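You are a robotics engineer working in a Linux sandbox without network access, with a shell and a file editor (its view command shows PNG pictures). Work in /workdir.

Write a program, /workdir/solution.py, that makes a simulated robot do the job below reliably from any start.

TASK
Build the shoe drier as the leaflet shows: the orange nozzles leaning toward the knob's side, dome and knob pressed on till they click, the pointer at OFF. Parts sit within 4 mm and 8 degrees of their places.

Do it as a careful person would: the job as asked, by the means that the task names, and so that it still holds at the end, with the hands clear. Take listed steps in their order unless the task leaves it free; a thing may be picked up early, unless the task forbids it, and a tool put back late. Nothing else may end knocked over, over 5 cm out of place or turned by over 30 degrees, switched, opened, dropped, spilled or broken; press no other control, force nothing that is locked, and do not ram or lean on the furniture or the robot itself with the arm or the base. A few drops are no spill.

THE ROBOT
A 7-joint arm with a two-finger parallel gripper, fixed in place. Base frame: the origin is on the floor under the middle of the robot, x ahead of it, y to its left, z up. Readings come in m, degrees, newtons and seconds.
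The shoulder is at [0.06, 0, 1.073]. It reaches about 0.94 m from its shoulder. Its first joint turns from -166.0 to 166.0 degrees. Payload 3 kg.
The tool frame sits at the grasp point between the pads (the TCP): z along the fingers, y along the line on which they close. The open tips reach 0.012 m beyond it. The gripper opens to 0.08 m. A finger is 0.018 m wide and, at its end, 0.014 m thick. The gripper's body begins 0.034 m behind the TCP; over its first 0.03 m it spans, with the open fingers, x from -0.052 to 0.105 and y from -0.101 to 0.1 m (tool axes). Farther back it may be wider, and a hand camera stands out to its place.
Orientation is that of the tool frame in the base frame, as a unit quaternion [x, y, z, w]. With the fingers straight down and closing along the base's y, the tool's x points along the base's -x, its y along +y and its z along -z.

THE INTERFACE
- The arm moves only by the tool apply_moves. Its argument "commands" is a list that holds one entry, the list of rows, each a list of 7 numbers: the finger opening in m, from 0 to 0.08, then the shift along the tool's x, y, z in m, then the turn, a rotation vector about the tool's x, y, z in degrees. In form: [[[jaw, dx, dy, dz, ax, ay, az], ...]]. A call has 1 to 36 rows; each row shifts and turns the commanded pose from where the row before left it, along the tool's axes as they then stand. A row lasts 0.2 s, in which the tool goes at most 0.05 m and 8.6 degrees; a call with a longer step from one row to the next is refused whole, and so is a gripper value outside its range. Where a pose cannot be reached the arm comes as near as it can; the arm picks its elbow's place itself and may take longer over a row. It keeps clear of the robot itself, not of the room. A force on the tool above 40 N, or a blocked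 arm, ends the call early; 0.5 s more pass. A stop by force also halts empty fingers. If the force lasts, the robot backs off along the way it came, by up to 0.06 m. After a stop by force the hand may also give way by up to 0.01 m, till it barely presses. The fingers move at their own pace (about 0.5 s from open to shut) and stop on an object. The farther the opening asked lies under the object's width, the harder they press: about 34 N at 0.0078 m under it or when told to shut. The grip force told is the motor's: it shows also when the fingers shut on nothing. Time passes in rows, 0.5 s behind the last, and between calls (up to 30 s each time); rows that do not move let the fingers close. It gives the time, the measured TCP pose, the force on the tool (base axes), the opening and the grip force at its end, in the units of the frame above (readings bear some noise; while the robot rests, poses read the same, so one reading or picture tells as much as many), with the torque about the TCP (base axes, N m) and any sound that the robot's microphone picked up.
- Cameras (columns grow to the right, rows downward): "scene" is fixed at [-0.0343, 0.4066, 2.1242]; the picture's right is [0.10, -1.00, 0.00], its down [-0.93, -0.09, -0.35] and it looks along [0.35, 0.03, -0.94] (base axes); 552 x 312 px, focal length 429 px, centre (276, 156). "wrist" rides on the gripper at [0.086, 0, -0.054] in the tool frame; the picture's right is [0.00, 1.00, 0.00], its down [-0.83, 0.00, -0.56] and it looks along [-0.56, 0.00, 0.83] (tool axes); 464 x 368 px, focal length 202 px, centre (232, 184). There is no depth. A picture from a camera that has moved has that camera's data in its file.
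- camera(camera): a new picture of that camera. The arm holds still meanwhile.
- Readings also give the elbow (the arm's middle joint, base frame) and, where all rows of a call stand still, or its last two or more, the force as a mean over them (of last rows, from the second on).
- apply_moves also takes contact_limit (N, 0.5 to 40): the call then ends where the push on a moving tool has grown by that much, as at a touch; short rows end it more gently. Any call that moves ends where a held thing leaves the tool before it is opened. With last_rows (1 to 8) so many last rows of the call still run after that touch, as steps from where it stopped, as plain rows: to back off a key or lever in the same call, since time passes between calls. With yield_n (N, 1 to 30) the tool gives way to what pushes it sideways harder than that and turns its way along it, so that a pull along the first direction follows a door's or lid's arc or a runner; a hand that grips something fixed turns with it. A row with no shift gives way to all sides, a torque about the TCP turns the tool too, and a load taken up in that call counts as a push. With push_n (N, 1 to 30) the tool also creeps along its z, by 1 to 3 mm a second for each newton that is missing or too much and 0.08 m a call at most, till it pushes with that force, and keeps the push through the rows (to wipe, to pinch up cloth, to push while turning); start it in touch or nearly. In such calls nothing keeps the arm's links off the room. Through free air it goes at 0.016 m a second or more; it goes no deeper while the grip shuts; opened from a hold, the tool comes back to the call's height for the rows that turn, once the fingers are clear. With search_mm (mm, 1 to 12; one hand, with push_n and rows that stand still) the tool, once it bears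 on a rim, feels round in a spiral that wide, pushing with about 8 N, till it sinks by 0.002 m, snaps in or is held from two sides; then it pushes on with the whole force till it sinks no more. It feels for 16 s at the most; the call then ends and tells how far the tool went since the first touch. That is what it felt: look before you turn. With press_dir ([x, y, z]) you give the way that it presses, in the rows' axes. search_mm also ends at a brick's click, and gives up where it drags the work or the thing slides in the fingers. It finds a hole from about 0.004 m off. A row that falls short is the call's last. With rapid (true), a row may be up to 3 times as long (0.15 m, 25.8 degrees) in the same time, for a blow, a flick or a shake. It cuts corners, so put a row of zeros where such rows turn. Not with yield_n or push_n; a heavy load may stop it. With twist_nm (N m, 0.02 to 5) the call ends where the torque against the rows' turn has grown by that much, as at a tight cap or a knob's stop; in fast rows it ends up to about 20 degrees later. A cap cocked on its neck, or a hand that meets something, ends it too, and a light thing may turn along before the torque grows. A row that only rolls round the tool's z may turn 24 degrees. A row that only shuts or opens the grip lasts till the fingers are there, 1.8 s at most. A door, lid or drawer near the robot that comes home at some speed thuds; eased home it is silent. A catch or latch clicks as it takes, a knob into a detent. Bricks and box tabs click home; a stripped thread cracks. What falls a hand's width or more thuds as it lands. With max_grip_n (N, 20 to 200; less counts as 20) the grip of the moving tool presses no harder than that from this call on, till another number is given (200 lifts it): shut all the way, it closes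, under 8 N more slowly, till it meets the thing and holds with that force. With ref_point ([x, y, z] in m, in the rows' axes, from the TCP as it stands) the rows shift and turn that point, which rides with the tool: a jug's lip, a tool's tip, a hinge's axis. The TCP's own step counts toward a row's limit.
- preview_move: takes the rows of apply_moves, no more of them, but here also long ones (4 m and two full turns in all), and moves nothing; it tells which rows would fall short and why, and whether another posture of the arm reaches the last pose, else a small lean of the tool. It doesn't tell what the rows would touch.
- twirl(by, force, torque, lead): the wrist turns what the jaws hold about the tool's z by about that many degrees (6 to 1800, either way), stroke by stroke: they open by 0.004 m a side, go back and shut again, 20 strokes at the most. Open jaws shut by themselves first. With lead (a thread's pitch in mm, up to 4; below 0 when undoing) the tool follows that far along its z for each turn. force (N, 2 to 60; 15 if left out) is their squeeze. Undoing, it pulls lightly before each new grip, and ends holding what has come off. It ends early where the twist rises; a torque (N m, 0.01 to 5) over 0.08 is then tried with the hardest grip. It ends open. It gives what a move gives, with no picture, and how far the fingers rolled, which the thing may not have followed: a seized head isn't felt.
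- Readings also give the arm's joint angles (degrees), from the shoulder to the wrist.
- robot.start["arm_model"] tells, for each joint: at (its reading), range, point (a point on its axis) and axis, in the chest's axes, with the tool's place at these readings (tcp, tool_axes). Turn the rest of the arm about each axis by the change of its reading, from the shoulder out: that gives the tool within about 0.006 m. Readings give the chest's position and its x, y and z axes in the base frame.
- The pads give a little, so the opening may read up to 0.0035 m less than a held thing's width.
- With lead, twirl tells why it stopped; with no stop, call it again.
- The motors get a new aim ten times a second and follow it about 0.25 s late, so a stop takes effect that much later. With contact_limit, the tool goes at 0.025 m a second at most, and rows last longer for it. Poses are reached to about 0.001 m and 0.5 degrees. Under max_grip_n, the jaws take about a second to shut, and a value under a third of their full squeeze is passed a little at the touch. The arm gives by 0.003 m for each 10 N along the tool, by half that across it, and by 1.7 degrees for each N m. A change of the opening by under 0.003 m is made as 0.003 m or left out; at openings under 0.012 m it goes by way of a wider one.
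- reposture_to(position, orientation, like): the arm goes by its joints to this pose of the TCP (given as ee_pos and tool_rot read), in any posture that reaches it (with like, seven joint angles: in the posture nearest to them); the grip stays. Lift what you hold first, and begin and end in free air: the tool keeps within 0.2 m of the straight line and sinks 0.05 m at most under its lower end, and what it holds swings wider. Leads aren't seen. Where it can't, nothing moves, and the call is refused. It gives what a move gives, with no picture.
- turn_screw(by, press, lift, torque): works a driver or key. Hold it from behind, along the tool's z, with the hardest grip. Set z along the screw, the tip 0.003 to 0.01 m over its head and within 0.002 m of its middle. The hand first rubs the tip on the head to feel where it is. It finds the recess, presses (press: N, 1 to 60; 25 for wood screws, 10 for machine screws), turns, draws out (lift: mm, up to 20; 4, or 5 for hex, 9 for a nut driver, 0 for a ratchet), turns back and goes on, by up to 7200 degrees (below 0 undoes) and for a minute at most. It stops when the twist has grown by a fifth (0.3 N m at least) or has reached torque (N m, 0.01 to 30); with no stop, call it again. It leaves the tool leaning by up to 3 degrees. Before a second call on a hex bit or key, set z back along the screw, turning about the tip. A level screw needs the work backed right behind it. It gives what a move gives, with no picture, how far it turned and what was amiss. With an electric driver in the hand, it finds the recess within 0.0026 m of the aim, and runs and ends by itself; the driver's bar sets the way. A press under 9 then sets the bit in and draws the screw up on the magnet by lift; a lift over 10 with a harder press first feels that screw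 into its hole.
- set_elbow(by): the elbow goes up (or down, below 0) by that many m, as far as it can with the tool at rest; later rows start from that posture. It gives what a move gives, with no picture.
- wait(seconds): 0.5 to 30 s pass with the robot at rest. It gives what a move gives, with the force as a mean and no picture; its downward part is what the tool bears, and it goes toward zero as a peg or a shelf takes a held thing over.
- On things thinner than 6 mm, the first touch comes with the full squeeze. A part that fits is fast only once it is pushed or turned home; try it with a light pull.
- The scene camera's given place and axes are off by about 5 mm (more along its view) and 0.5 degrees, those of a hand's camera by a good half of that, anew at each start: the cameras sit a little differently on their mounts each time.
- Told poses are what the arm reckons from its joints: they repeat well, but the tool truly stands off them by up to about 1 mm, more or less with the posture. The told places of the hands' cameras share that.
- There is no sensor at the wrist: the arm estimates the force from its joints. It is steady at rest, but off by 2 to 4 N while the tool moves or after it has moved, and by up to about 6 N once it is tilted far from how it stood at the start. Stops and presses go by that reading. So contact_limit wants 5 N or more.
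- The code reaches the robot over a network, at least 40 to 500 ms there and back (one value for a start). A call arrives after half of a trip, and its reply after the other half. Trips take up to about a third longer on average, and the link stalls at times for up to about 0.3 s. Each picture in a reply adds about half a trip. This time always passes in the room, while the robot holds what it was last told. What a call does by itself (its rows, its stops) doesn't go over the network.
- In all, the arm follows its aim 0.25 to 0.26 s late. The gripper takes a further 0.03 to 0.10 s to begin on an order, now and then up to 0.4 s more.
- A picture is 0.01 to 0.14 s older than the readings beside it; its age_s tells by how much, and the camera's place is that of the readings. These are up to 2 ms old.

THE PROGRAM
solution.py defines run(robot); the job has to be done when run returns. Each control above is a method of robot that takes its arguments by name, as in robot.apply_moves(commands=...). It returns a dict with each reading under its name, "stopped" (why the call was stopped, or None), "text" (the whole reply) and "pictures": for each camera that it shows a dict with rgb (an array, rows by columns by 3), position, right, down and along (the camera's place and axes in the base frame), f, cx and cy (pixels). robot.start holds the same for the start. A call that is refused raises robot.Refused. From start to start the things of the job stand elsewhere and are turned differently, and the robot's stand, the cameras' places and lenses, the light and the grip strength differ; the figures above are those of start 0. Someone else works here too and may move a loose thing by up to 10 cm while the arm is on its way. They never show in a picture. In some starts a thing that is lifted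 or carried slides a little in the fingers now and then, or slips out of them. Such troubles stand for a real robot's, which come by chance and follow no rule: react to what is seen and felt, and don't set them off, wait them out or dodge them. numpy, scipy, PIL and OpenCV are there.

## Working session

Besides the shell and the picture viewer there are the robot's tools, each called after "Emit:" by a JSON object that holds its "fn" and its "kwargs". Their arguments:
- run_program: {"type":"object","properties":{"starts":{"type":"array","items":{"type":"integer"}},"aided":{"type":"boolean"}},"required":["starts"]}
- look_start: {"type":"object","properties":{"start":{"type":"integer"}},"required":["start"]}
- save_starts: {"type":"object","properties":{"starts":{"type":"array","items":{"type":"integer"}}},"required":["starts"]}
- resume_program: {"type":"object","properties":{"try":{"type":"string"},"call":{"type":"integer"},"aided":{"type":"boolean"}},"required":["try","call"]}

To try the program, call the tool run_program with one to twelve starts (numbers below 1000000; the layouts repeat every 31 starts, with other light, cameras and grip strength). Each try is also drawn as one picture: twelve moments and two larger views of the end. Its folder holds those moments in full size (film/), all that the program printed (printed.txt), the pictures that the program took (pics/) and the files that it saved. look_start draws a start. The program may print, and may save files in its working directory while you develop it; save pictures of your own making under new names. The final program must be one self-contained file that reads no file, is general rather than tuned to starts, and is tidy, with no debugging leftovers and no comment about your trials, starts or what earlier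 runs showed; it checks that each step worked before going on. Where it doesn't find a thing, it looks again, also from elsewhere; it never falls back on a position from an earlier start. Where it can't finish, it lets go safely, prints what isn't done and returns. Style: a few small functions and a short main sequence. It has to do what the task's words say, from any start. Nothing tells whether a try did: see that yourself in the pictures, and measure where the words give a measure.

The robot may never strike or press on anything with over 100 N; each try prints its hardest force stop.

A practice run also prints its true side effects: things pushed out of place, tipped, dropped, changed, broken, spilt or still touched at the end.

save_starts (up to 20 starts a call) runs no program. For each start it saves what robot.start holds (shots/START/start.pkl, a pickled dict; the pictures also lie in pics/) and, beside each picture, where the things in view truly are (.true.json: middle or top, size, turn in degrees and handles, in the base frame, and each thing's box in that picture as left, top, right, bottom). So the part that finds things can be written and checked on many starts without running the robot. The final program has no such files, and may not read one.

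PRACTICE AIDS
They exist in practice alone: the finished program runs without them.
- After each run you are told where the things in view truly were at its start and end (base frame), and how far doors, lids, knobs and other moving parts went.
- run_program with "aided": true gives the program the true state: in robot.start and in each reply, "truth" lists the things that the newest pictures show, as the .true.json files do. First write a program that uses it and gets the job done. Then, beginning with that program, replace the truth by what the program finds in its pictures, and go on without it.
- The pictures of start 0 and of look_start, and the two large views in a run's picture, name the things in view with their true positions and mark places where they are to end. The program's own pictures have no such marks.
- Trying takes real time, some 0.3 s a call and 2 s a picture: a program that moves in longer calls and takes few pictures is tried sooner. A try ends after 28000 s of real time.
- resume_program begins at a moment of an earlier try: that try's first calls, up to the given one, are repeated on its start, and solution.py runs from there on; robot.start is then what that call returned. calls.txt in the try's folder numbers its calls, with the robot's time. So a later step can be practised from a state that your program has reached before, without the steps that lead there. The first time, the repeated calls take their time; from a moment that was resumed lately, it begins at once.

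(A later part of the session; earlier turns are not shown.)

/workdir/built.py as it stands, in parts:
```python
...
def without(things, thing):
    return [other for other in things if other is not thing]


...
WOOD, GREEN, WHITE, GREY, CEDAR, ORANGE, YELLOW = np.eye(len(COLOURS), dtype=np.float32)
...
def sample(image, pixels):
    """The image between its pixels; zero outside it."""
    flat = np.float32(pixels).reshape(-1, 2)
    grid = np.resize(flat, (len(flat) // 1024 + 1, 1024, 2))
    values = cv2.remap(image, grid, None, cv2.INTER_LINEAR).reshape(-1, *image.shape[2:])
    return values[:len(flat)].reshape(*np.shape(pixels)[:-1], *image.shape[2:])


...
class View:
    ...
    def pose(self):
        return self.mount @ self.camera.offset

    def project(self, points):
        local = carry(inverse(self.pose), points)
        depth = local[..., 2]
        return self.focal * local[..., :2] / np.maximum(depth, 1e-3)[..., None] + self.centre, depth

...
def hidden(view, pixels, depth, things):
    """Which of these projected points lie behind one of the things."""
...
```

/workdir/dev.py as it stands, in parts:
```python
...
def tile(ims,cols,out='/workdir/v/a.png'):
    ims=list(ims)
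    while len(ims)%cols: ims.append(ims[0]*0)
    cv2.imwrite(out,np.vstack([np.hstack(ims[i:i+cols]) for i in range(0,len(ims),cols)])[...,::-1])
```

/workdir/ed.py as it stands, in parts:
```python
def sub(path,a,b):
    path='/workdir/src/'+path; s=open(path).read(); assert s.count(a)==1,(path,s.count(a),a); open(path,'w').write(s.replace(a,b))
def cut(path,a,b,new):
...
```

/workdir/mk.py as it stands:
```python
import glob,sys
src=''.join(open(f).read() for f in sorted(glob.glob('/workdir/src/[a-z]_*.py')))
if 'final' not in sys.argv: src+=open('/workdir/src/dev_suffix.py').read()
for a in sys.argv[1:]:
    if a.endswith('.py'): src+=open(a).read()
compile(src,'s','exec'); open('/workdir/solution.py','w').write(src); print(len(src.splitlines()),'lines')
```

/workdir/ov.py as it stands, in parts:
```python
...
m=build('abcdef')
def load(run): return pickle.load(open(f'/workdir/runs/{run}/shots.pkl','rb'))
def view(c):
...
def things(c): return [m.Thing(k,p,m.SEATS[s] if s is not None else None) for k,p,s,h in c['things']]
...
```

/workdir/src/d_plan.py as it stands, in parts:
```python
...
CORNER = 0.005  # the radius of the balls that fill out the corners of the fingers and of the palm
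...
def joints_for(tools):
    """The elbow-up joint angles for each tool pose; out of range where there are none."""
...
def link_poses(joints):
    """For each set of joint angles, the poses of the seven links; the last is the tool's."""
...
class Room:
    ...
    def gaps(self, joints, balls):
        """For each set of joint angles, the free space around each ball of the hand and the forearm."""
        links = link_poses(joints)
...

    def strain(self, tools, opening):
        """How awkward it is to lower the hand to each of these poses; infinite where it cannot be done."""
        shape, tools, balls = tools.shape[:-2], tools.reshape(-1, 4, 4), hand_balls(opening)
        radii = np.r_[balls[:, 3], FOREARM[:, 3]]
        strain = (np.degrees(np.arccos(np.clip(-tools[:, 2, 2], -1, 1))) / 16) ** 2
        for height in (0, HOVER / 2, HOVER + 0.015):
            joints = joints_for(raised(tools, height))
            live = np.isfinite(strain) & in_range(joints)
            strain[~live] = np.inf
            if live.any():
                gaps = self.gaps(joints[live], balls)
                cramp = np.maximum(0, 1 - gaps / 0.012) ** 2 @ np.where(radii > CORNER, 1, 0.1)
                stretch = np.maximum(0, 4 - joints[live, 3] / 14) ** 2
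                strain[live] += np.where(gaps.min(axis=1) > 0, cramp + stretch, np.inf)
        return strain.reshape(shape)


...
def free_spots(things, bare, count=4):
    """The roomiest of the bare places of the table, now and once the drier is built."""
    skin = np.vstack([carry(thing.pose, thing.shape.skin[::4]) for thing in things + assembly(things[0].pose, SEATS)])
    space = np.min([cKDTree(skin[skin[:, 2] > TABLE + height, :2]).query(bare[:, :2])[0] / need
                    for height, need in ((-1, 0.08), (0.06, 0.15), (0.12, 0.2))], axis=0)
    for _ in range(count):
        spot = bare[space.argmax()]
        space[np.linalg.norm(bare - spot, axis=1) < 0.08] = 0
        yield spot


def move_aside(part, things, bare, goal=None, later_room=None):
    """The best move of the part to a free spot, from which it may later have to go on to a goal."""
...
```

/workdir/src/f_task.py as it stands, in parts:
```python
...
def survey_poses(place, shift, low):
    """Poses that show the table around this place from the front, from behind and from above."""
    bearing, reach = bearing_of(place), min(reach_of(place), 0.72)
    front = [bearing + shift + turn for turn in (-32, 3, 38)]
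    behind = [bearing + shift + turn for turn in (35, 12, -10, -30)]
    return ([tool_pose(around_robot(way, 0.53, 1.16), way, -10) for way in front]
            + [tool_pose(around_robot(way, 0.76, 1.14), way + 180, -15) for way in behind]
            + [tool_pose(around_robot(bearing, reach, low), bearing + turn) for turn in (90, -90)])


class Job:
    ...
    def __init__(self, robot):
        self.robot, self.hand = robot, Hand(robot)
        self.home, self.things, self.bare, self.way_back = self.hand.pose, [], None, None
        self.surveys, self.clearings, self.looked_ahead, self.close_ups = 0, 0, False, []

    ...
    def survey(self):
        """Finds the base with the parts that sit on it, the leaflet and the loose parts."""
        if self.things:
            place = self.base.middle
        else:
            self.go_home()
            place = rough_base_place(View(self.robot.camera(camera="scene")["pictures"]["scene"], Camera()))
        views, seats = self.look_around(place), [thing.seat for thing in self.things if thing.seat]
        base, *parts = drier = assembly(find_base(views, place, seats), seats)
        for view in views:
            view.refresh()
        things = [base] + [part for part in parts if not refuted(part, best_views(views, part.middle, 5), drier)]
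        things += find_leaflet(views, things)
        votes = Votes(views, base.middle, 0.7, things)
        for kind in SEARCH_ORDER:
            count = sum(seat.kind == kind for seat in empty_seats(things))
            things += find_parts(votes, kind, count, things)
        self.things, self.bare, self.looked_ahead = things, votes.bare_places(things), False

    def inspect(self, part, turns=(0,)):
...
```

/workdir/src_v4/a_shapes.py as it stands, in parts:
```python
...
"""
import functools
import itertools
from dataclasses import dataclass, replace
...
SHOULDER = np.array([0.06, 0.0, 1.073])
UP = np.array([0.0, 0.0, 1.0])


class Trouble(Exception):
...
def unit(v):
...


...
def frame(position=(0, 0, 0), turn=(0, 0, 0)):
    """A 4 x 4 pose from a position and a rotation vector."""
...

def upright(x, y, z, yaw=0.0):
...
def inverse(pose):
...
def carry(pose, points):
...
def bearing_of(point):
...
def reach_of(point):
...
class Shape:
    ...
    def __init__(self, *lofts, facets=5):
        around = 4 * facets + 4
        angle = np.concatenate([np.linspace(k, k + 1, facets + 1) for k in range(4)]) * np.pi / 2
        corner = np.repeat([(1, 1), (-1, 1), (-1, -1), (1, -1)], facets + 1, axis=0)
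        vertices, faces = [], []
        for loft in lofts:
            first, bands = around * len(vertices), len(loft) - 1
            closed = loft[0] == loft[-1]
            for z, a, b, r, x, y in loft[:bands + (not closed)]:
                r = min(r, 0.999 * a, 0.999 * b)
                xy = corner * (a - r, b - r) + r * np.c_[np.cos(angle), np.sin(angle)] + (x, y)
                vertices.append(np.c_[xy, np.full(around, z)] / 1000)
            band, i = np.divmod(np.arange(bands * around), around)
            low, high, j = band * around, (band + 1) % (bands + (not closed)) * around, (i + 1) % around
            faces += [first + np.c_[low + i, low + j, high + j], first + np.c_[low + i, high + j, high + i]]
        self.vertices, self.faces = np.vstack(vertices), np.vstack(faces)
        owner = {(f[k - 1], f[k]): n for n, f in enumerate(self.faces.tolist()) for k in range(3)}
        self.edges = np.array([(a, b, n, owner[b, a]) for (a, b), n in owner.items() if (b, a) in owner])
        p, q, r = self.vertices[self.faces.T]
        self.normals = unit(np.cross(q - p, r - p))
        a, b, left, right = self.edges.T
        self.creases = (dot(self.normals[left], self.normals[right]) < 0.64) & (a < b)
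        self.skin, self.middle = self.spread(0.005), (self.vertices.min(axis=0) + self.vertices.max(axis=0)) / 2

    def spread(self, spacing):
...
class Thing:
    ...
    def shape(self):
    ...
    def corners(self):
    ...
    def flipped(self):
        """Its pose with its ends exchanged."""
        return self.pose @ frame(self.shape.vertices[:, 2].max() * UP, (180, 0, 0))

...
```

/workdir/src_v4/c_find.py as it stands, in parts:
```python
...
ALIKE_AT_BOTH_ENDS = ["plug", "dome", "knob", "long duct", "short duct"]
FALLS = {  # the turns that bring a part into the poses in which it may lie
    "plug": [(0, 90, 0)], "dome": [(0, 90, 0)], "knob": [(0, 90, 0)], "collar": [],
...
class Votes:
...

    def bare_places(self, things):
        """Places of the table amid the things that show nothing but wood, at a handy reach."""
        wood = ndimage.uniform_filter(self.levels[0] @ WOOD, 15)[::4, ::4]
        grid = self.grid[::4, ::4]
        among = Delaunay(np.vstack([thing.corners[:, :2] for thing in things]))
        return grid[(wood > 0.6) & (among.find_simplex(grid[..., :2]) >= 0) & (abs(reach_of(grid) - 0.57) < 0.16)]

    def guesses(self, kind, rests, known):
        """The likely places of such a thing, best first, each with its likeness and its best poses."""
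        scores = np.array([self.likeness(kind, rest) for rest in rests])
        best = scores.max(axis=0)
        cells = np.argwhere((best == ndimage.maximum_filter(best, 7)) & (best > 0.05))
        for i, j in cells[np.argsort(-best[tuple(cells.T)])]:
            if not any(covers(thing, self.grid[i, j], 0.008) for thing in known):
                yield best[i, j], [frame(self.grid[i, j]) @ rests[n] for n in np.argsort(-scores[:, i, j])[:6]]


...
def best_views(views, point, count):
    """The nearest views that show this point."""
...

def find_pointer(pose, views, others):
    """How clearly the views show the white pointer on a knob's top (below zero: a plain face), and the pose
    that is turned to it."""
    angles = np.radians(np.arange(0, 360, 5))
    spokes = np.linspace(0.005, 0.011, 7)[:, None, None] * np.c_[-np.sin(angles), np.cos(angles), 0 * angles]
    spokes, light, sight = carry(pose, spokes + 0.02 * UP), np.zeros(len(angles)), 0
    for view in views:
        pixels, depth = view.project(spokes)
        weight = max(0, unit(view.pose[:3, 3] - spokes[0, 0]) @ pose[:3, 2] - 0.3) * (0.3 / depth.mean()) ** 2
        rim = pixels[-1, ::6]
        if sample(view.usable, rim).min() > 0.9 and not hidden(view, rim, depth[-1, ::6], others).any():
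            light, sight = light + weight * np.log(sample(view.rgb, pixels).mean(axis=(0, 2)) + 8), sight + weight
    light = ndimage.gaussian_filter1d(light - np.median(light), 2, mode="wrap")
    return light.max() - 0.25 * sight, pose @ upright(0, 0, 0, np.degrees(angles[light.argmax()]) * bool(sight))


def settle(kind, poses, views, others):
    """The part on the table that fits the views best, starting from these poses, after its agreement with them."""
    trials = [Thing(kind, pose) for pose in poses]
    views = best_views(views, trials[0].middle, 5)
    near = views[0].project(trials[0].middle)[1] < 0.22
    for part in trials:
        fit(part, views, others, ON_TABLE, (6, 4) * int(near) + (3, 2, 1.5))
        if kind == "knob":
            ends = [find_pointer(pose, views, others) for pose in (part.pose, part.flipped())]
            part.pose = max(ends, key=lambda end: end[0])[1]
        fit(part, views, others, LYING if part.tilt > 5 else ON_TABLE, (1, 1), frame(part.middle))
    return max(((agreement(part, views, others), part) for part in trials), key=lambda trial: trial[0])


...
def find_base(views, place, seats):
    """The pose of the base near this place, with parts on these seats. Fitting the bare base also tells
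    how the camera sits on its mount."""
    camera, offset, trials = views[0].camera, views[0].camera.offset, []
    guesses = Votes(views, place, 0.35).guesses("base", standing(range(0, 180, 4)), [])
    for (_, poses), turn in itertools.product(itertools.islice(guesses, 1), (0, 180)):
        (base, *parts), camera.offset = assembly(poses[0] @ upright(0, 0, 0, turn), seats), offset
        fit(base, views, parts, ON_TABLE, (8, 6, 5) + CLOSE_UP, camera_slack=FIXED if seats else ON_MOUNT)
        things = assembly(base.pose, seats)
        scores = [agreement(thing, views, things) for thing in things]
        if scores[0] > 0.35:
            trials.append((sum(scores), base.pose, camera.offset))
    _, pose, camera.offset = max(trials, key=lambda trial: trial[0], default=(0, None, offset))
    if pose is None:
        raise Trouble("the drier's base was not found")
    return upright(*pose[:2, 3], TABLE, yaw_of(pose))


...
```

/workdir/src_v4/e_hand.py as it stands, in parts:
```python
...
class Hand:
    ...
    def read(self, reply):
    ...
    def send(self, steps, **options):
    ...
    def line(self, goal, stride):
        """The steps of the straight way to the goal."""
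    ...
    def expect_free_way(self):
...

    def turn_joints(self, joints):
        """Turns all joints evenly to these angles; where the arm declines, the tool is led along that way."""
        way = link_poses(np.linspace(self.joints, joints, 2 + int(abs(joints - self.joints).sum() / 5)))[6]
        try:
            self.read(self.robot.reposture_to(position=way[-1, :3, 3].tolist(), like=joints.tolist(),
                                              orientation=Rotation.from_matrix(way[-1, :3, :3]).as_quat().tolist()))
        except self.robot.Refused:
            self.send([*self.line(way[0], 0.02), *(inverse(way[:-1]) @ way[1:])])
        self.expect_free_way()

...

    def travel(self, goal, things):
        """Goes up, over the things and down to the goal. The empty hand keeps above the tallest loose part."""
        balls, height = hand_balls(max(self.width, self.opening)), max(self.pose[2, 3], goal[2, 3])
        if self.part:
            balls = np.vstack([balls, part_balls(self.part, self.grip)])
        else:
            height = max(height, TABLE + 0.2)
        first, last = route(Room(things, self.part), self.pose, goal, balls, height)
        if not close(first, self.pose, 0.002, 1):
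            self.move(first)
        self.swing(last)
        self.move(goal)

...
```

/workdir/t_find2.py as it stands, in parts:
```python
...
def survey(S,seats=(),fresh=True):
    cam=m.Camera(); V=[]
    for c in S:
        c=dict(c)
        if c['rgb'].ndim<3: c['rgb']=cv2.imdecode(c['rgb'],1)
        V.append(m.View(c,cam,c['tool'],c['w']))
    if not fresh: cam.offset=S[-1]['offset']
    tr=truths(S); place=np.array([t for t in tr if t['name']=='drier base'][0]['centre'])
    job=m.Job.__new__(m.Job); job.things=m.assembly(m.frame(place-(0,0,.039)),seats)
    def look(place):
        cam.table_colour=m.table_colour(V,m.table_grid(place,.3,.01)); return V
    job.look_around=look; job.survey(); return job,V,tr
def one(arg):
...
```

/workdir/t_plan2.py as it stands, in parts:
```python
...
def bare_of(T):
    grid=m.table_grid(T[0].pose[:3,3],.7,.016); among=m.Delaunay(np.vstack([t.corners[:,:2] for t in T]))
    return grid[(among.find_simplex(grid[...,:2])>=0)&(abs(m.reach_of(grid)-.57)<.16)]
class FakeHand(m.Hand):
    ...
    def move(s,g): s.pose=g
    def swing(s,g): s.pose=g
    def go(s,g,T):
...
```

```bash
cd /workdir && export OMP_NUM_THREADS=1 OPENBLAS_NUM_THREADS=1 && python - <<'E'
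from ed import *
sub('c_find.py','itertools.islice(guesses, 1)','itertools.islice(guesses, 3)')
cut('c_find.py','    def bare_places(','    def guesses(','''    def bare_places(self, area):
        """Places in this area of the table that show nothing but wood, and are handy for the arm."""
        wood = ndimage.uniform_filter(self.levels[0] @ WOOD, 15)[::4, ::4]
        grid = self.grid[::4, ::4]
        handy = (abs(reach_of(grid) - 0.57) < 0.16) & (abs(bearing_of(grid)) < HANDY_BEARING)
        return grid[(wood > 0.6) & (area.find_simplex(grid[..., :2]) >= 0) & handy]

''')
sub('a_shapes.py','UP = np.array([0.0, 0.0, 1.0])\n','UP = np.array([0.0, 0.0, 1.0])\nHANDY_BEARING = 110  # farther round, the arm swings its elbow out\n')
sub('f_task.py','''    front = [bearing + shift + turn for turn in (-32, 3, 38)]
    behind = [bearing + shift + turn for turn in (35, 12, -10, -30)]
''','''    front, behind = (np.clip(bearing + shift + turns, -HANDY_BEARING, HANDY_BEARING)
                     for turns in (np.array([-32, 3, 38]), np.array([35, 12, -10, -30])))
''')
sub('f_task.py','''        self.things, self.bare, self.looked_ahead = things, votes.bare_places(things), False
''','''        self.area = self.area or Delaunay(np.vstack([thing.corners[:, :2] for thing in things]))
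        self.things, self.bare, self.looked_ahead = things, votes.bare_places(self.area), False
''')
sub('f_task.py','''        self.home, self.things, self.bare, self.way_back = self.hand.pose, [], None, None
''','''        self.home, self.things, self.way_back = self.hand.pose, [], None
        self.area, self.bare = None, None  # the part of the table that the things span, and the bare places in it
''')
sub('d_plan.py','''        yield spot
''','''        yield spot
        if space.max() < 0.75:
            break
''')
sub('d_plan.py','''                cramp = np.maximum(0, 1 - gaps / 0.012) ** 2 @ np.where(radii > CORNER, 1, 0.1)
''','''                cramp = np.maximum(0, 1 - gaps / 0.012) ** 2 @ np.where(radii > CORNER, 1, 0.1)
                cramp += 12 * np.maximum(0, 1 - gaps[:, radii == CORNER].min(axis=1) / 0.0025)
''')
cut('e_hand.py','    def turn_joints(','    def travel(','''    def turn_joints(self, start, end):
        """Takes the tool along the way that it goes when all joints turn evenly between these angles.
        Where the arm declines, or would stray from it in its present posture, the tool is led along."""
        count = 2 + int(abs(end - start).sum() / 3)
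        way, own_way = (link_poses(np.linspace(joints, end, count))[6] for joints in (start, self.joints))
        if abs(own_way - way)[:, :3, 3].max() < 0.015:
            with contextlib.suppress(self.robot.Refused):
                turn = Rotation.from_matrix(way[-1, :3, :3]).as_quat().tolist()
                return self.read(self.robot.reposture_to(position=way[-1, :3, 3].tolist(), orientation=turn,
                                                         like=end.tolist()))
        self.send([*self.line(way[0], 0.02), *(inverse(way[:-1]) @ way[1:])])

    def swing(self, goal):
        ends = joints_for(np.array([self.pose, goal]))
        for start, end in itertools.pairwise(np.linspace(*ends, 2 + int(np.ptp(ends, axis=0)[:6].max() / 40))):
            self.turn_joints(start, end)
            self.expect_free_way()

''')
sub('a_shapes.py','import functools\n','import contextlib\nimport functools\n')
E
sed -i 's/job.look_around=look; job.survey()/job.look_around=look; job.area=None; job.survey()/' t_find2.py
sed -i 's/&(abs(m.reach_of(grid)-.57)<.16)\]/\&(abs(m.reach_of(grid)-.57)<.16)\&(abs(m.bearing_of(grid))<110)]/' t_plan2.py
python t_plan2.py
```

```text
0 n15 [short duct 2 w18] [short duct 4/21 w24] short duct:6 glove nozzle:4 t15
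1 n15 [short duct 12/33 w25] short duct:3 t20
2 n15 [long duct 12 w26] [collar 10/30 w50] [short duct 6 w24] short duct:6 glove nozzle:3 t28
3 n15 knob:4/27 [collar 6/12 w50] [long duct 7/33 w26] [short duct 4/21 w24] t17
4 n15 [long duct 6/33 w26] t12
5 n15 [shoe nozzle 5/27 w34] [short duct 11/45 w18] long duct:3/-18 t17
6 n15 [short duct 6/24 w18] long duct:4/22 t11
7 n15 t9
8 n15 [long duct 6/-24 w34] shoe nozzle:4 t13
9 n15 t9
10 n15 t9
11 n15 [long duct 9/27 w36] [short duct 2 w18] t16
12 n15 [collar 11/33 w50] t16
13 n15 collar:3 short duct:7 glove nozzle:5 t8
14 n15 collar:5/18 long duct:3/18 shoe nozzle:3/22 t8
15 n15 [short duct 4 w18] t12
16 n15 t10
17 n15 t10
18 n15 long duct:4/22 t9
19 n15 [short duct 2 w18] t16
20 n15 t8
21 n15 [short duct 2 w18] t13
22 n14 [knob 6/30 w29] t12
23 n14 [long duct 4 w26] [short duct 3 w18] short duct:5 short duct:4 glove nozzle:6 glove nozzle:5 t19
24 n14 collar:5/22 t7
25 n14 [long duct 8/33 w34] t10
26 n14 [short duct 2 w18] t13
27 n14 [knob 8/30 w29] [short duct 11/36 w25] t12
28 n14 t7
29 n14 [long duct 17/48 w36] t12
30 n14 t7
```

```bash
cd /workdir && export OMP_NUM_THREADS=1 OPENBLAS_NUM_THREADS=1 && python - <<'E'
from ed import *
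sub('e_hand.py','''    def swing(self, goal):
        ends = joints_for(np.array([self.pose, goal]))
''','''    def swing(self, first, last):
        ends = joints_for(np.array([first, last]))
''')
sub('e_hand.py','self.swing(last)','self.swing(first, last)')
E
sed -i 's/def swing(s,g)/def swing(s,f,g)/' t_plan2.py; cat crops.py; python - <<'E'
import pickle
S=pickle.load(open('/workdir/runs/024_start14/shots.pkl','rb'))
print([(i,c['name'][:12],[t['tilt'] for t in c['truth'] if t['name']=='vent dome']) for i,c in enumerate(S[:50])])
E
```

```text
"""crops.py NAME run:idx ... : crops around the true thing"""
from ov import *
name=sys.argv[1].replace('_',' '); ims=[]; cache={}
for a in sys.argv[2:]:
    run,idx=a.split(':'); S=cache[run]=cache.get(run) or load(run)
    for i in eval('['+idx+']'):
        c=S[i]; v=view(c); t=[t for t in c['truth'] if NAMES.get(t['name'])==name]
        if not t: continue
        t=max(t,key=lambda t:t['tilt']); p,d=v.project(np.array(t['centre'])); r=max(R*v.focal/d,8) if (R:=.045 if 'duct' not in name else .1) else 0
        M=np.array([[-110/r,0,110+110/r*p[0]],[0,-110/r,110+110/r*p[1]]]); im=cv2.warpAffine(v.rgb.astype(np.uint8),M,(220,220),flags=cv2.INTER_CUBIC)
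        cv2.putText(im,f'{run[4:]} {i} t{t["tilt"]}',(3,14),0,.45,(255,0,0),1); ims.append(im)
tile(ims,min(7,len(ims)))
[(0, 'survey ', [0]), (1, 'survey ', [0]), (2, 'survey ', [0]), (3, 'survey ', [0]), (4, 'survey ', [0]), (5, 'survey ', [0]), (6, 'survey ', [0]), (7, 'survey ', [0]), (8, 'survey ', [0]), (9, 'inspect plug', [0]), (10, 'inspect plug', [0]), (11, 'mount plug', [0]), (12, 'line_up plug', [0]), (13, 'sits plug', [0]), (14, 'inspect dome', [0]), (15, 'inspect dome', [0]), (16, 'survey ', []), (17, 'survey ', []), (18, 'survey ', []), (19, 'survey ', []), (20, 'survey ', []), (21, 'survey ', []), (22, 'survey ', []), (23, 'survey ', []), (24, 'survey ', []), (25, 'inspect dome', []), (26, 'inspect dome', []), (27, 'mount dome', [180]), (28, 'line_up dome', [178]), (29, 'line_up dome', [178]), (30, 'line_up dome', [178]), (31, 'line_up dome', [178]), (32, 'line_up dome', [178]), (33, 'line_up dome', [178]), (34, 'line_up dome', [178]), (35, 'line_up dome', [179]), (36, 'line_up dome', [179]), (37, 'line_up dome', [178]), (38, 'line_up dome', [178]), (39, 'line_up dome', [178]), (40, 'line_up dome', [177]), (41, 'line_up dome', [177]), (42, 'line_up dome', [176]), (43, 'line_up dome', [178]), (44, 'line_up dome', [178]), (45, 'line_up dome', [179]), (46, 'line_up dome', [179]), (47, 'line_up dome', [180]), (48, 'line_up dome', [180]), (49, 'line_up dome', [179])]
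```

```bash
cd /workdir && export OMP_NUM_THREADS=1 OPENBLAS_NUM_THREADS=1 && cat > t_x.py <<'E'
from ov import *
S=load('024_start14'); ims=[]
for i in list(range(0,9))+[14,15]+list(range(16,28)):
    c=S[i]; v=view(c); j=14 if i<16 else 25 if i<27 else 27
    t=[t for t in things(S[j]) if t.kind=='dome'][0]; p,d=v.project(t.middle); r=.045*v.focal/d
    M=np.array([[-100/r,0,100+100/r*p[0]],[0,-100/r,100+100/r*p[1]]]); im=cv2.warpAffine(v.rgb.astype(np.uint8),M,(200,200),flags=cv2.INTER_CUBIC)
    cv2.putText(im,f'{i}',(3,14),0,.45,(255,0,0),1); ims.append(im)
tile(ims,8)
E
python t_x.py
```

```text
(no output)
```

View /workdir/v/a.png

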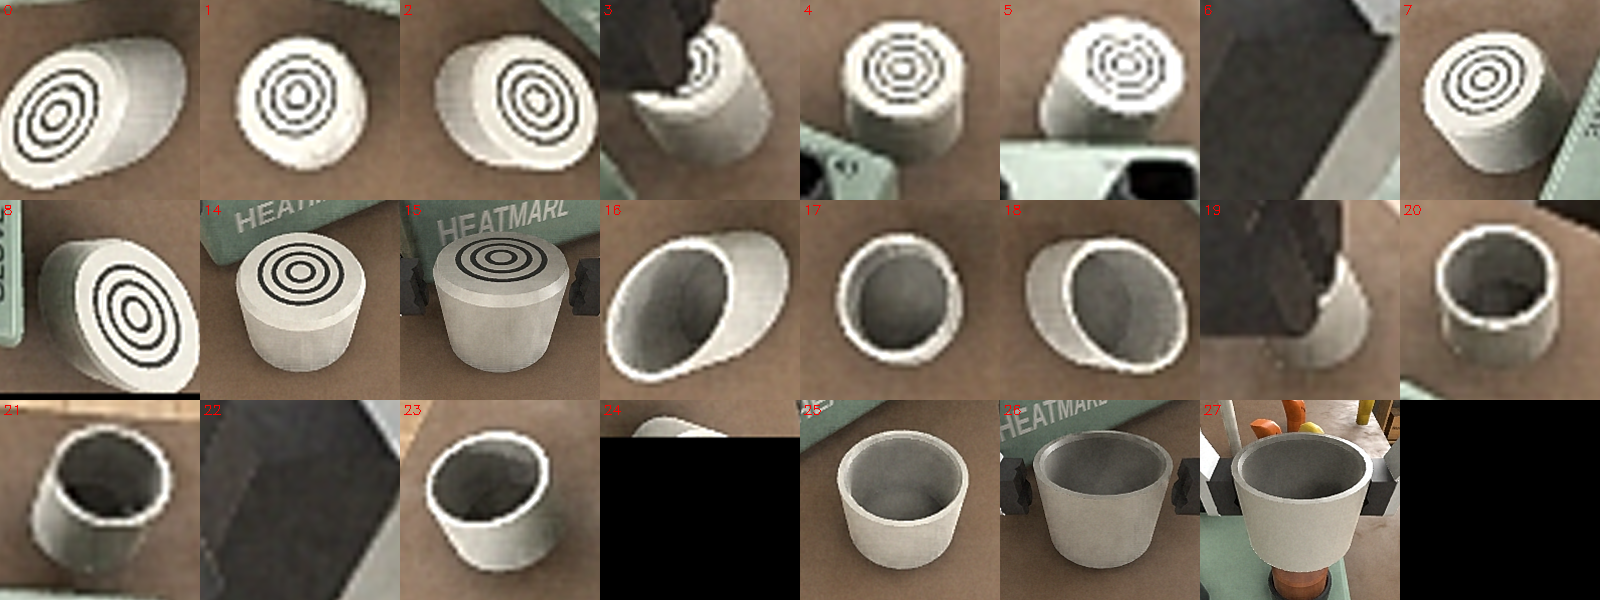

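```bash
cd /workdir && export OMP_NUM_THREADS=1 OPENBLAS_NUM_THREADS=1 && python - <<'E'
from ed import *
cut('c_find.py','def find_pointer(','def settle(','''def read_top(part, views, others):
    """How clearly the views show the marks on the top of a knob or a dome (below zero: a plain face),
    and the part's pose, which is turned to the pointer in the case of a knob."""
    angles, radii = np.arange(0, 360, 5), MARKS[part.kind]
    spokes = np.array([carry(upright(0, 0, part.shape.height, angle), np.outer(radii, (0, 1, 0))) for angle in angles])
    spokes, light, sight = carry(part.pose, spokes), np.zeros(spokes.shape[:2]), 0
    for view in views:
        pixels, depth = view.project(spokes)
        weight = max(0, unit(view.pose[:3, 3] - spokes[0, 0]) @ part.pose[:3, 2] - 0.3) * (0.3 / depth.mean()) ** 2
        rim = pixels[::6, -1]
        if sample(view.usable, rim).min() > 0.9 and not hidden(view, rim, depth[::6, -1], others).any():
            light, sight = light + weight * np.log(sample(view.rgb, pixels).mean(axis=2) + 8), sight + weight
    if part.kind == "dome":
        return light[:, 1::2].mean() - light[:, ::2].mean() - 0.06 * sight, part.pose
    light = ndimage.gaussian_filter1d(light.mean(axis=1) - np.median(light.mean(axis=1)), 2, mode="wrap")
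    return light.max() - 0.25 * sight, part.pose @ upright(0, 0, 0, angles[light.argmax()] * bool(sight))


''')
sub('c_find.py','''        if kind == "knob":
            ends = [find_pointer(pose, views, others) for pose in (part.pose, part.flipped())]
''','''        if kind in MARKS:
            ends = [read_top(Thing(kind, pose), views, others) for pose in (part.pose, part.flipped())]
''')
sub('c_find.py','FALLS = {','''MARKS = {"knob": np.linspace(0.005, 0.011, 7),  # radii along the white pointer
         "dome": np.linspace(0.0045, 0.0165, 5)}  # radii of the three dark vent rings and of the gaps between them
FALLS = {''')
sub('a_shapes.py','''        self.skin, self.middle = self.spread(0.005), (self.vertices.min(axis=0) + self.vertices.max(axis=0)) / 2
''','''        self.skin, self.height = self.spread(0.005), self.vertices[:, 2].max()
        self.middle = (self.vertices.min(axis=0) + self.vertices.max(axis=0)) / 2
''')
sub('a_shapes.py','frame(self.shape.vertices[:, 2].max() * UP, (180, 0, 0))','frame(self.shape.height * UP, (180, 0, 0))')
E
cat > t_x.py <<'E'
from ov import *
import glob
def prof(t,v):
    r=np.arange(0,.024,.0005); a=np.radians(np.arange(0,360,5))
    P=np.stack([r[:,None]*np.cos(a),r[:,None]*np.sin(a),0*r[:,None]*a+.0373],-1)
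    return np.log(m.sample(v.rgb,v.project(m.carry(t.pose,P))[0]).mean((1,2))+8)
S=load('024_start14'); t=[t for t in things(S[15]) if t.kind=='dome'][0]
print(dict(zip(np.arange(0,24,.5).tolist(),prof(t,view(S[14])).astype(float).round(2).tolist())))
E
python t_x.py
```

```text
{0.0: 5.33, 0.5: 5.34, 1.0: 5.34, 1.5: 5.34, 2.0: 5.34, 2.5: 5.34, 3.0: 5.38, 3.5: 5.4, 4.0: 5.02, 4.5: 4.22, 5.0: 3.89, 5.5: 4.06, 6.0: 4.83, 6.5: 5.34, 7.0: 5.38, 7.5: 5.35, 8.0: 5.35, 8.5: 5.38, 9.0: 5.39, 9.5: 5.01, 10.0: 4.18, 10.5: 3.88, 11.0: 4.05, 11.5: 4.89, 12.0: 5.35, 12.5: 5.39, 13.0: 5.36, 13.5: 5.35, 14.0: 5.39, 14.5: 5.39, 15.0: 4.95, 15.5: 4.18, 16.0: 3.89, 16.5: 4.12, 17.0: 4.94, 17.5: 5.37, 18.0: 5.39, 18.5: 5.36, 19.0: 5.35, 19.5: 5.35, 20.0: 5.35, 20.5: 5.35, 21.0: 5.35, 21.5: 5.35, 22.0: 5.35, 22.5: 5.35, 23.0: 5.37, 23.5: 5.34}
```

```bash
cd /workdir && export OMP_NUM_THREADS=1 OPENBLAS_NUM_THREADS=1 && sed -i 's/np.linspace(0.0045, 0.0165, 5)/np.linspace(0.005, 0.016, 5)/' src/c_find.py && cat > t_x.py <<'E'
from ov import *
import glob
def test(run,first,S):
    V=[view(c) for c in S[first:first+9]]; cam=V[0].camera; cam.offset=S[first+9]['offset']; cam.table_colour=S[first+9]['colour']
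    for v in V: v.camera=cam
    T=things(S[first+9]); t=[t for t in T if t.kind=='dome'][0]; O=m.without(T,t)
    B=m.best_views(V,t.middle,5); sc=[m.read_top(t,[v],O)[0] for v in B]
    i=next(i for i in range(first,len(S)) if S[i]['name']=='inspect dome'); T=things(S[i+1]); t=[t for t in T if t.kind=='dome'][0]; O=m.without(T,t)
    print(run,np.round(sc,2),'sum %.2f'%sum(sc),'close',[round(float(m.read_top(t,[view(S[k])],O)[0]),2) for k in (i,i+1)])
for f in sorted(glob.glob('runs/02[45]_*/shots.pkl')):
    run=f.split('/')[1]; S=load(run); test(run,0,S)
    if run=='024_start14': test('UPSIDE',16,S)
E
python t_x.py
```

```text
024_start10 [-0.01  0.    0.   -0.01 -0.01] sum -0.02 close [1.63, 0.86]
024_start13 [0.1  0.   0.09 0.04 0.04] sum 0.27 close [2.75, 1.65]
024_start14 [1.06 0.22 0.22 0.19 0.17] sum 1.87 close [4.01, 1.71]
UPSIDE [-0.03 -0.02 -0.02 -0.03 -0.01] sum -0.11 close [-0.19, -0.11]
024_start15 [0.58 0.1  0.17 0.15 0.01] sum 1.01 close [3.6, 2.69]
024_start7 [0.11 0.12 0.02 0.02 0.01] sum 0.28 close [2.43, 1.07]
024_start9 [ 0.03  0.    0.02 -0.    0.  ] sum 0.05 close [2.69, 1.06]
025_start100 [0.11 0.1  0.   0.02 0.  ] sum 0.22 close [1.96, 1.17]
025_start101 [0.17 0.13 0.06 0.   0.  ] sum 0.36 close [3.34, 1.94]
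025_start102 [ 0.01  0.01 -0.01 -0.01  0.  ] sum 0.00 close [2.27, 1.43]
025_start103 [0.03 0.07 0.07 0.   0.01] sum 0.18 close [-0.16, 0.0]
025_start104 [0.39 0.29 0.22 0.26 0.24] sum 1.40 close [3.84, 4.51]
025_start93 [ 0.04  0.04 -0.   -0.   -0.  ] sum 0.07 close [1.66, 0.35]
025_start94 [0.48 0.09 0.15 0.12 0.11] sum 0.94 close [2.94, 2.9]
025_start95 [0.   0.03 0.03 0.   0.01] sum 0.07 close [2.53, 1.32]
025_start96 [0.01 0.04 0.04 0.03 0.02] sum 0.15 close [2.14, 0.82]
025_start97 [ 0.01  0.01 -0.01 -0.01 -0.01] sum 0.00 close [1.87, 0.78]
025_start98 [0.2  0.06 0.06 0.03 0.04] sum 0.39 close [2.26, 1.99]
025_start99 [ 0.72  0.16  0.19 -0.06  0.13] sum 1.14 close [3.36, 0.98]
```

```bash
cd /workdir && export OMP_NUM_THREADS=1 OPENBLAS_NUM_THREADS=1 && python - <<'E'
from ed import *
sub('c_find.py','''    for view in views:
        pixels, depth = view.project(spokes)
        weight = max(0, unit(view.pose[:3, 3] - spokes[0, 0]) @ part.pose[:3, 2] - 0.3) * (0.3 / depth.mean()) ** 2
        rim = pixels[::6, -1]
        if sample(view.usable, rim).min() > 0.9 and not hidden(view, rim, depth[::6, -1], others).any():
''','''    for view in views:
        pixels, depth = view.project(spokes)
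        weight = max(0, unit(view.pose[:3, 3] - spokes[0, 0]) @ part.pose[:3, 2] - 0.3) * (0.3 / depth.mean()) ** 2
        rim, resolved = pixels[::6, -1], part.kind == "knob" or depth.mean() < 0.22
        if resolved and sample(view.usable, rim).min() > 0.9 and not hidden(view, rim, depth[::6, -1], others).any():
''')
sub('c_find.py','- 0.06 * sight','- 0.12 * sight')
E
cat t_fall.py x_slip.py x_drop.py
```

```text
"""random falls: can the planner stand the part up?"""
from t_plan2 import *
def fall(l,seed,kinds):
    rng=np.random.default_rng(seed*31+l); T=layout(l); bare=bare_of(T)
    kind=kinds[rng.integers(len(kinds))]; seats=[s for s in m.SEATS if s.kind==kind]; seat=seats[rng.integers(len(seats))]
    for s in m.SEATS[:m.SEATS.index(seat)]:
        p=m.loose(T,[s.kind])[0]; p.pose,p.seat=T[0].pose@s.place,s
    p=m.loose(T,[kind]); p=p[rng.integers(len(p))]; n=rng.integers(len(m.FALLS[kind])); room=m.Room(T,p); at=p.pose[:3,3].copy(); L=p.shape.vertices[:,2].max()
    while 1:
        rest=m.lying(kind,m.FALLS[kind][n])[rng.integers(36)]
        p.pose=m.frame(at+np.r_[rng.normal(0,.03,2),0]+rest[:3,2]*(1,1,0)*(L/2+.01))@rest
        if room.tree.query(m.carry(p.pose,p.shape.skin))[0].min()>.004 and not any(m.covers(t,p.middle,0) for t in T if t is not p): return T,p,bare,n
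def one(a):
    T,p,bare,n=fall(*a); t0=time.time(); h=FakeHand(); line=f'{a[0]},{a[1]} {p.kind}/{n} r{m.reach_of(p.middle):.2f}:'
    for _ in range(4):
        mv=m.least(m.righting_moves(T,bare))
        if not mv: return line+' STUCK'
        tk,lv=p.pose@mv.take,mv.goal@mv.leave
        line+=f' [s{mv.strain:.0f} z{mv.take[2,3]*1000:.0f} w{mv.width*1000:.0f} lean {-np.degrees(np.arcsin(tk[2,0])):.0f}>{-np.degrees(np.arcsin(lv[2,0])):.0f} roll {np.degrees(np.arcsin(tk[2,1])):.0f}>{np.degrees(np.arcsin(lv[2,1])):.0f} tilt {np.degrees(np.arccos(min(1,mv.goal[2,2]))):.0f}]'
        h.width=h.opening=mv.opening; h.go(m.raised(tk,m.HOVER),T); h.hold(p,m.raised(p.pose,m.HOVER)); h.width=mv.width; h.opening=0
        h.go(m.raised(lv,m.HOVER),T); h.part=None; p.pose=mv.goal; line+=h.notes; h.notes=''
        if 100<np.degrees(np.arccos(min(1,p.pose[2,2])))<120: p.pose=m.Thing(p.kind,m.upright(0,0,0,m.heading_of(p.pose)+90)@m.frame(turn=(68,0,0))).resting(np.r_[p.middle[:2],m.TABLE])
        if not p.fallen:
            p.pose=m.upright(*p.pose[:2,3],m.TABLE,m.yaw_of(p.pose)); h.width=h.opening=mv.opening; h.go(m.raised(p.pose@mv.leave,.1),T) if 0 else 0
            return line+f' OK t{time.time()-t0:.0f}'
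    return line+' LOOP'
if __name__=='__main__':
    import multiprocessing as mp
    kinds=sys.argv[1].split(',')
    with mp.Pool(2) as p:
        for l in p.imap(one,[(l,s,kinds) for s in range(int(sys.argv[2])) for l in range(0,31,int(sys.argv[3]))]): print(l,flush=True)

# forced drops: the fingers open at a chosen point of the carry
_mount = Job.mount
PLAN = {}
def _dropping_mount(self, move):
    hand = self.hand
    if not PLAN:
        rng = PLAN['rng'] = np.random.default_rng(int(abs(self.base.pose[0, 3]) * 1e7) + SEED)
        PLAN['seats'] = set(rng.choice(len(SEATS), DROPS, replace=False, p=np.array(WEIGHTS) / sum(WEIGHTS)).tolist())
    rng, n = PLAN['rng'], SEATS.index(move.seat)
    if n in PLAN['seats']:
        PLAN['seats'].discard(n)
        goal = self.tool_for(self.base.pose @ move.seat.place, move, 0.055)
        back = (hand.pose[:3, 3] - goal[:3, 3]) * (1, 1, 0); d = min(np.linalg.norm(back), rng.uniform(0, BACK))
        try: hand.travel(frame(unit(back) * d + UP * rng.uniform(0, 0.02)) @ goal, self.things)
        except Trouble: hand.travel(goal, self.things)
        say('DROP', move.part.kind, n, 'back %.3f' % d); hand.release(move.opening)
        raise Trouble('forced drop of the ' + move.part.kind)
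    return _mount(self, move)
Job.mount = _dropping_mount
SEED, DROPS, BACK = 0, 3, 0.12
WEIGHTS = [0.3, 3, 2, 1, 1, 1, 1, 1, 1, 1, 1, 1, 1]

def _run(robot):
    job = Job(robot); hand = job.hand; job.survey()
    rng = np.random.default_rng(int(abs(job.base.pose[0, 3]) * 1e6))
    for part in sorted(loose(job.things), key=lambda t: -t.shape.vertices[:, 2].max() * (t.kind != 'long duct')):
        move = best_move(part, part.pose, Room(job.things, part))
        if move.strain > 6: continue
        try:
            if not job.approach(move): continue
            job.take(move)
            h = rng.choice([0.0, 0.03, 0.15]); a = rng.uniform(0, 6.28)
            hand.move(raised(hand.pose, h + 0.01) @ frame(turn=(8 * np.cos(a), 16 * np.sin(a), 0)))
            hand.release(0.07); say('DROP', part.kind, h)
        except Trouble as e:
            hand.release(0.07)
        job.things = without(job.things, part); hand.move(raised(hand.pose, 0.1))
    job.close_ups = []; job.surveys = 0
    TAG.append('survey'); job.look_around(job.base.middle); job.go_home()
```

```bash
cd /workdir && python mk.py
```

```text
1661 lines
```

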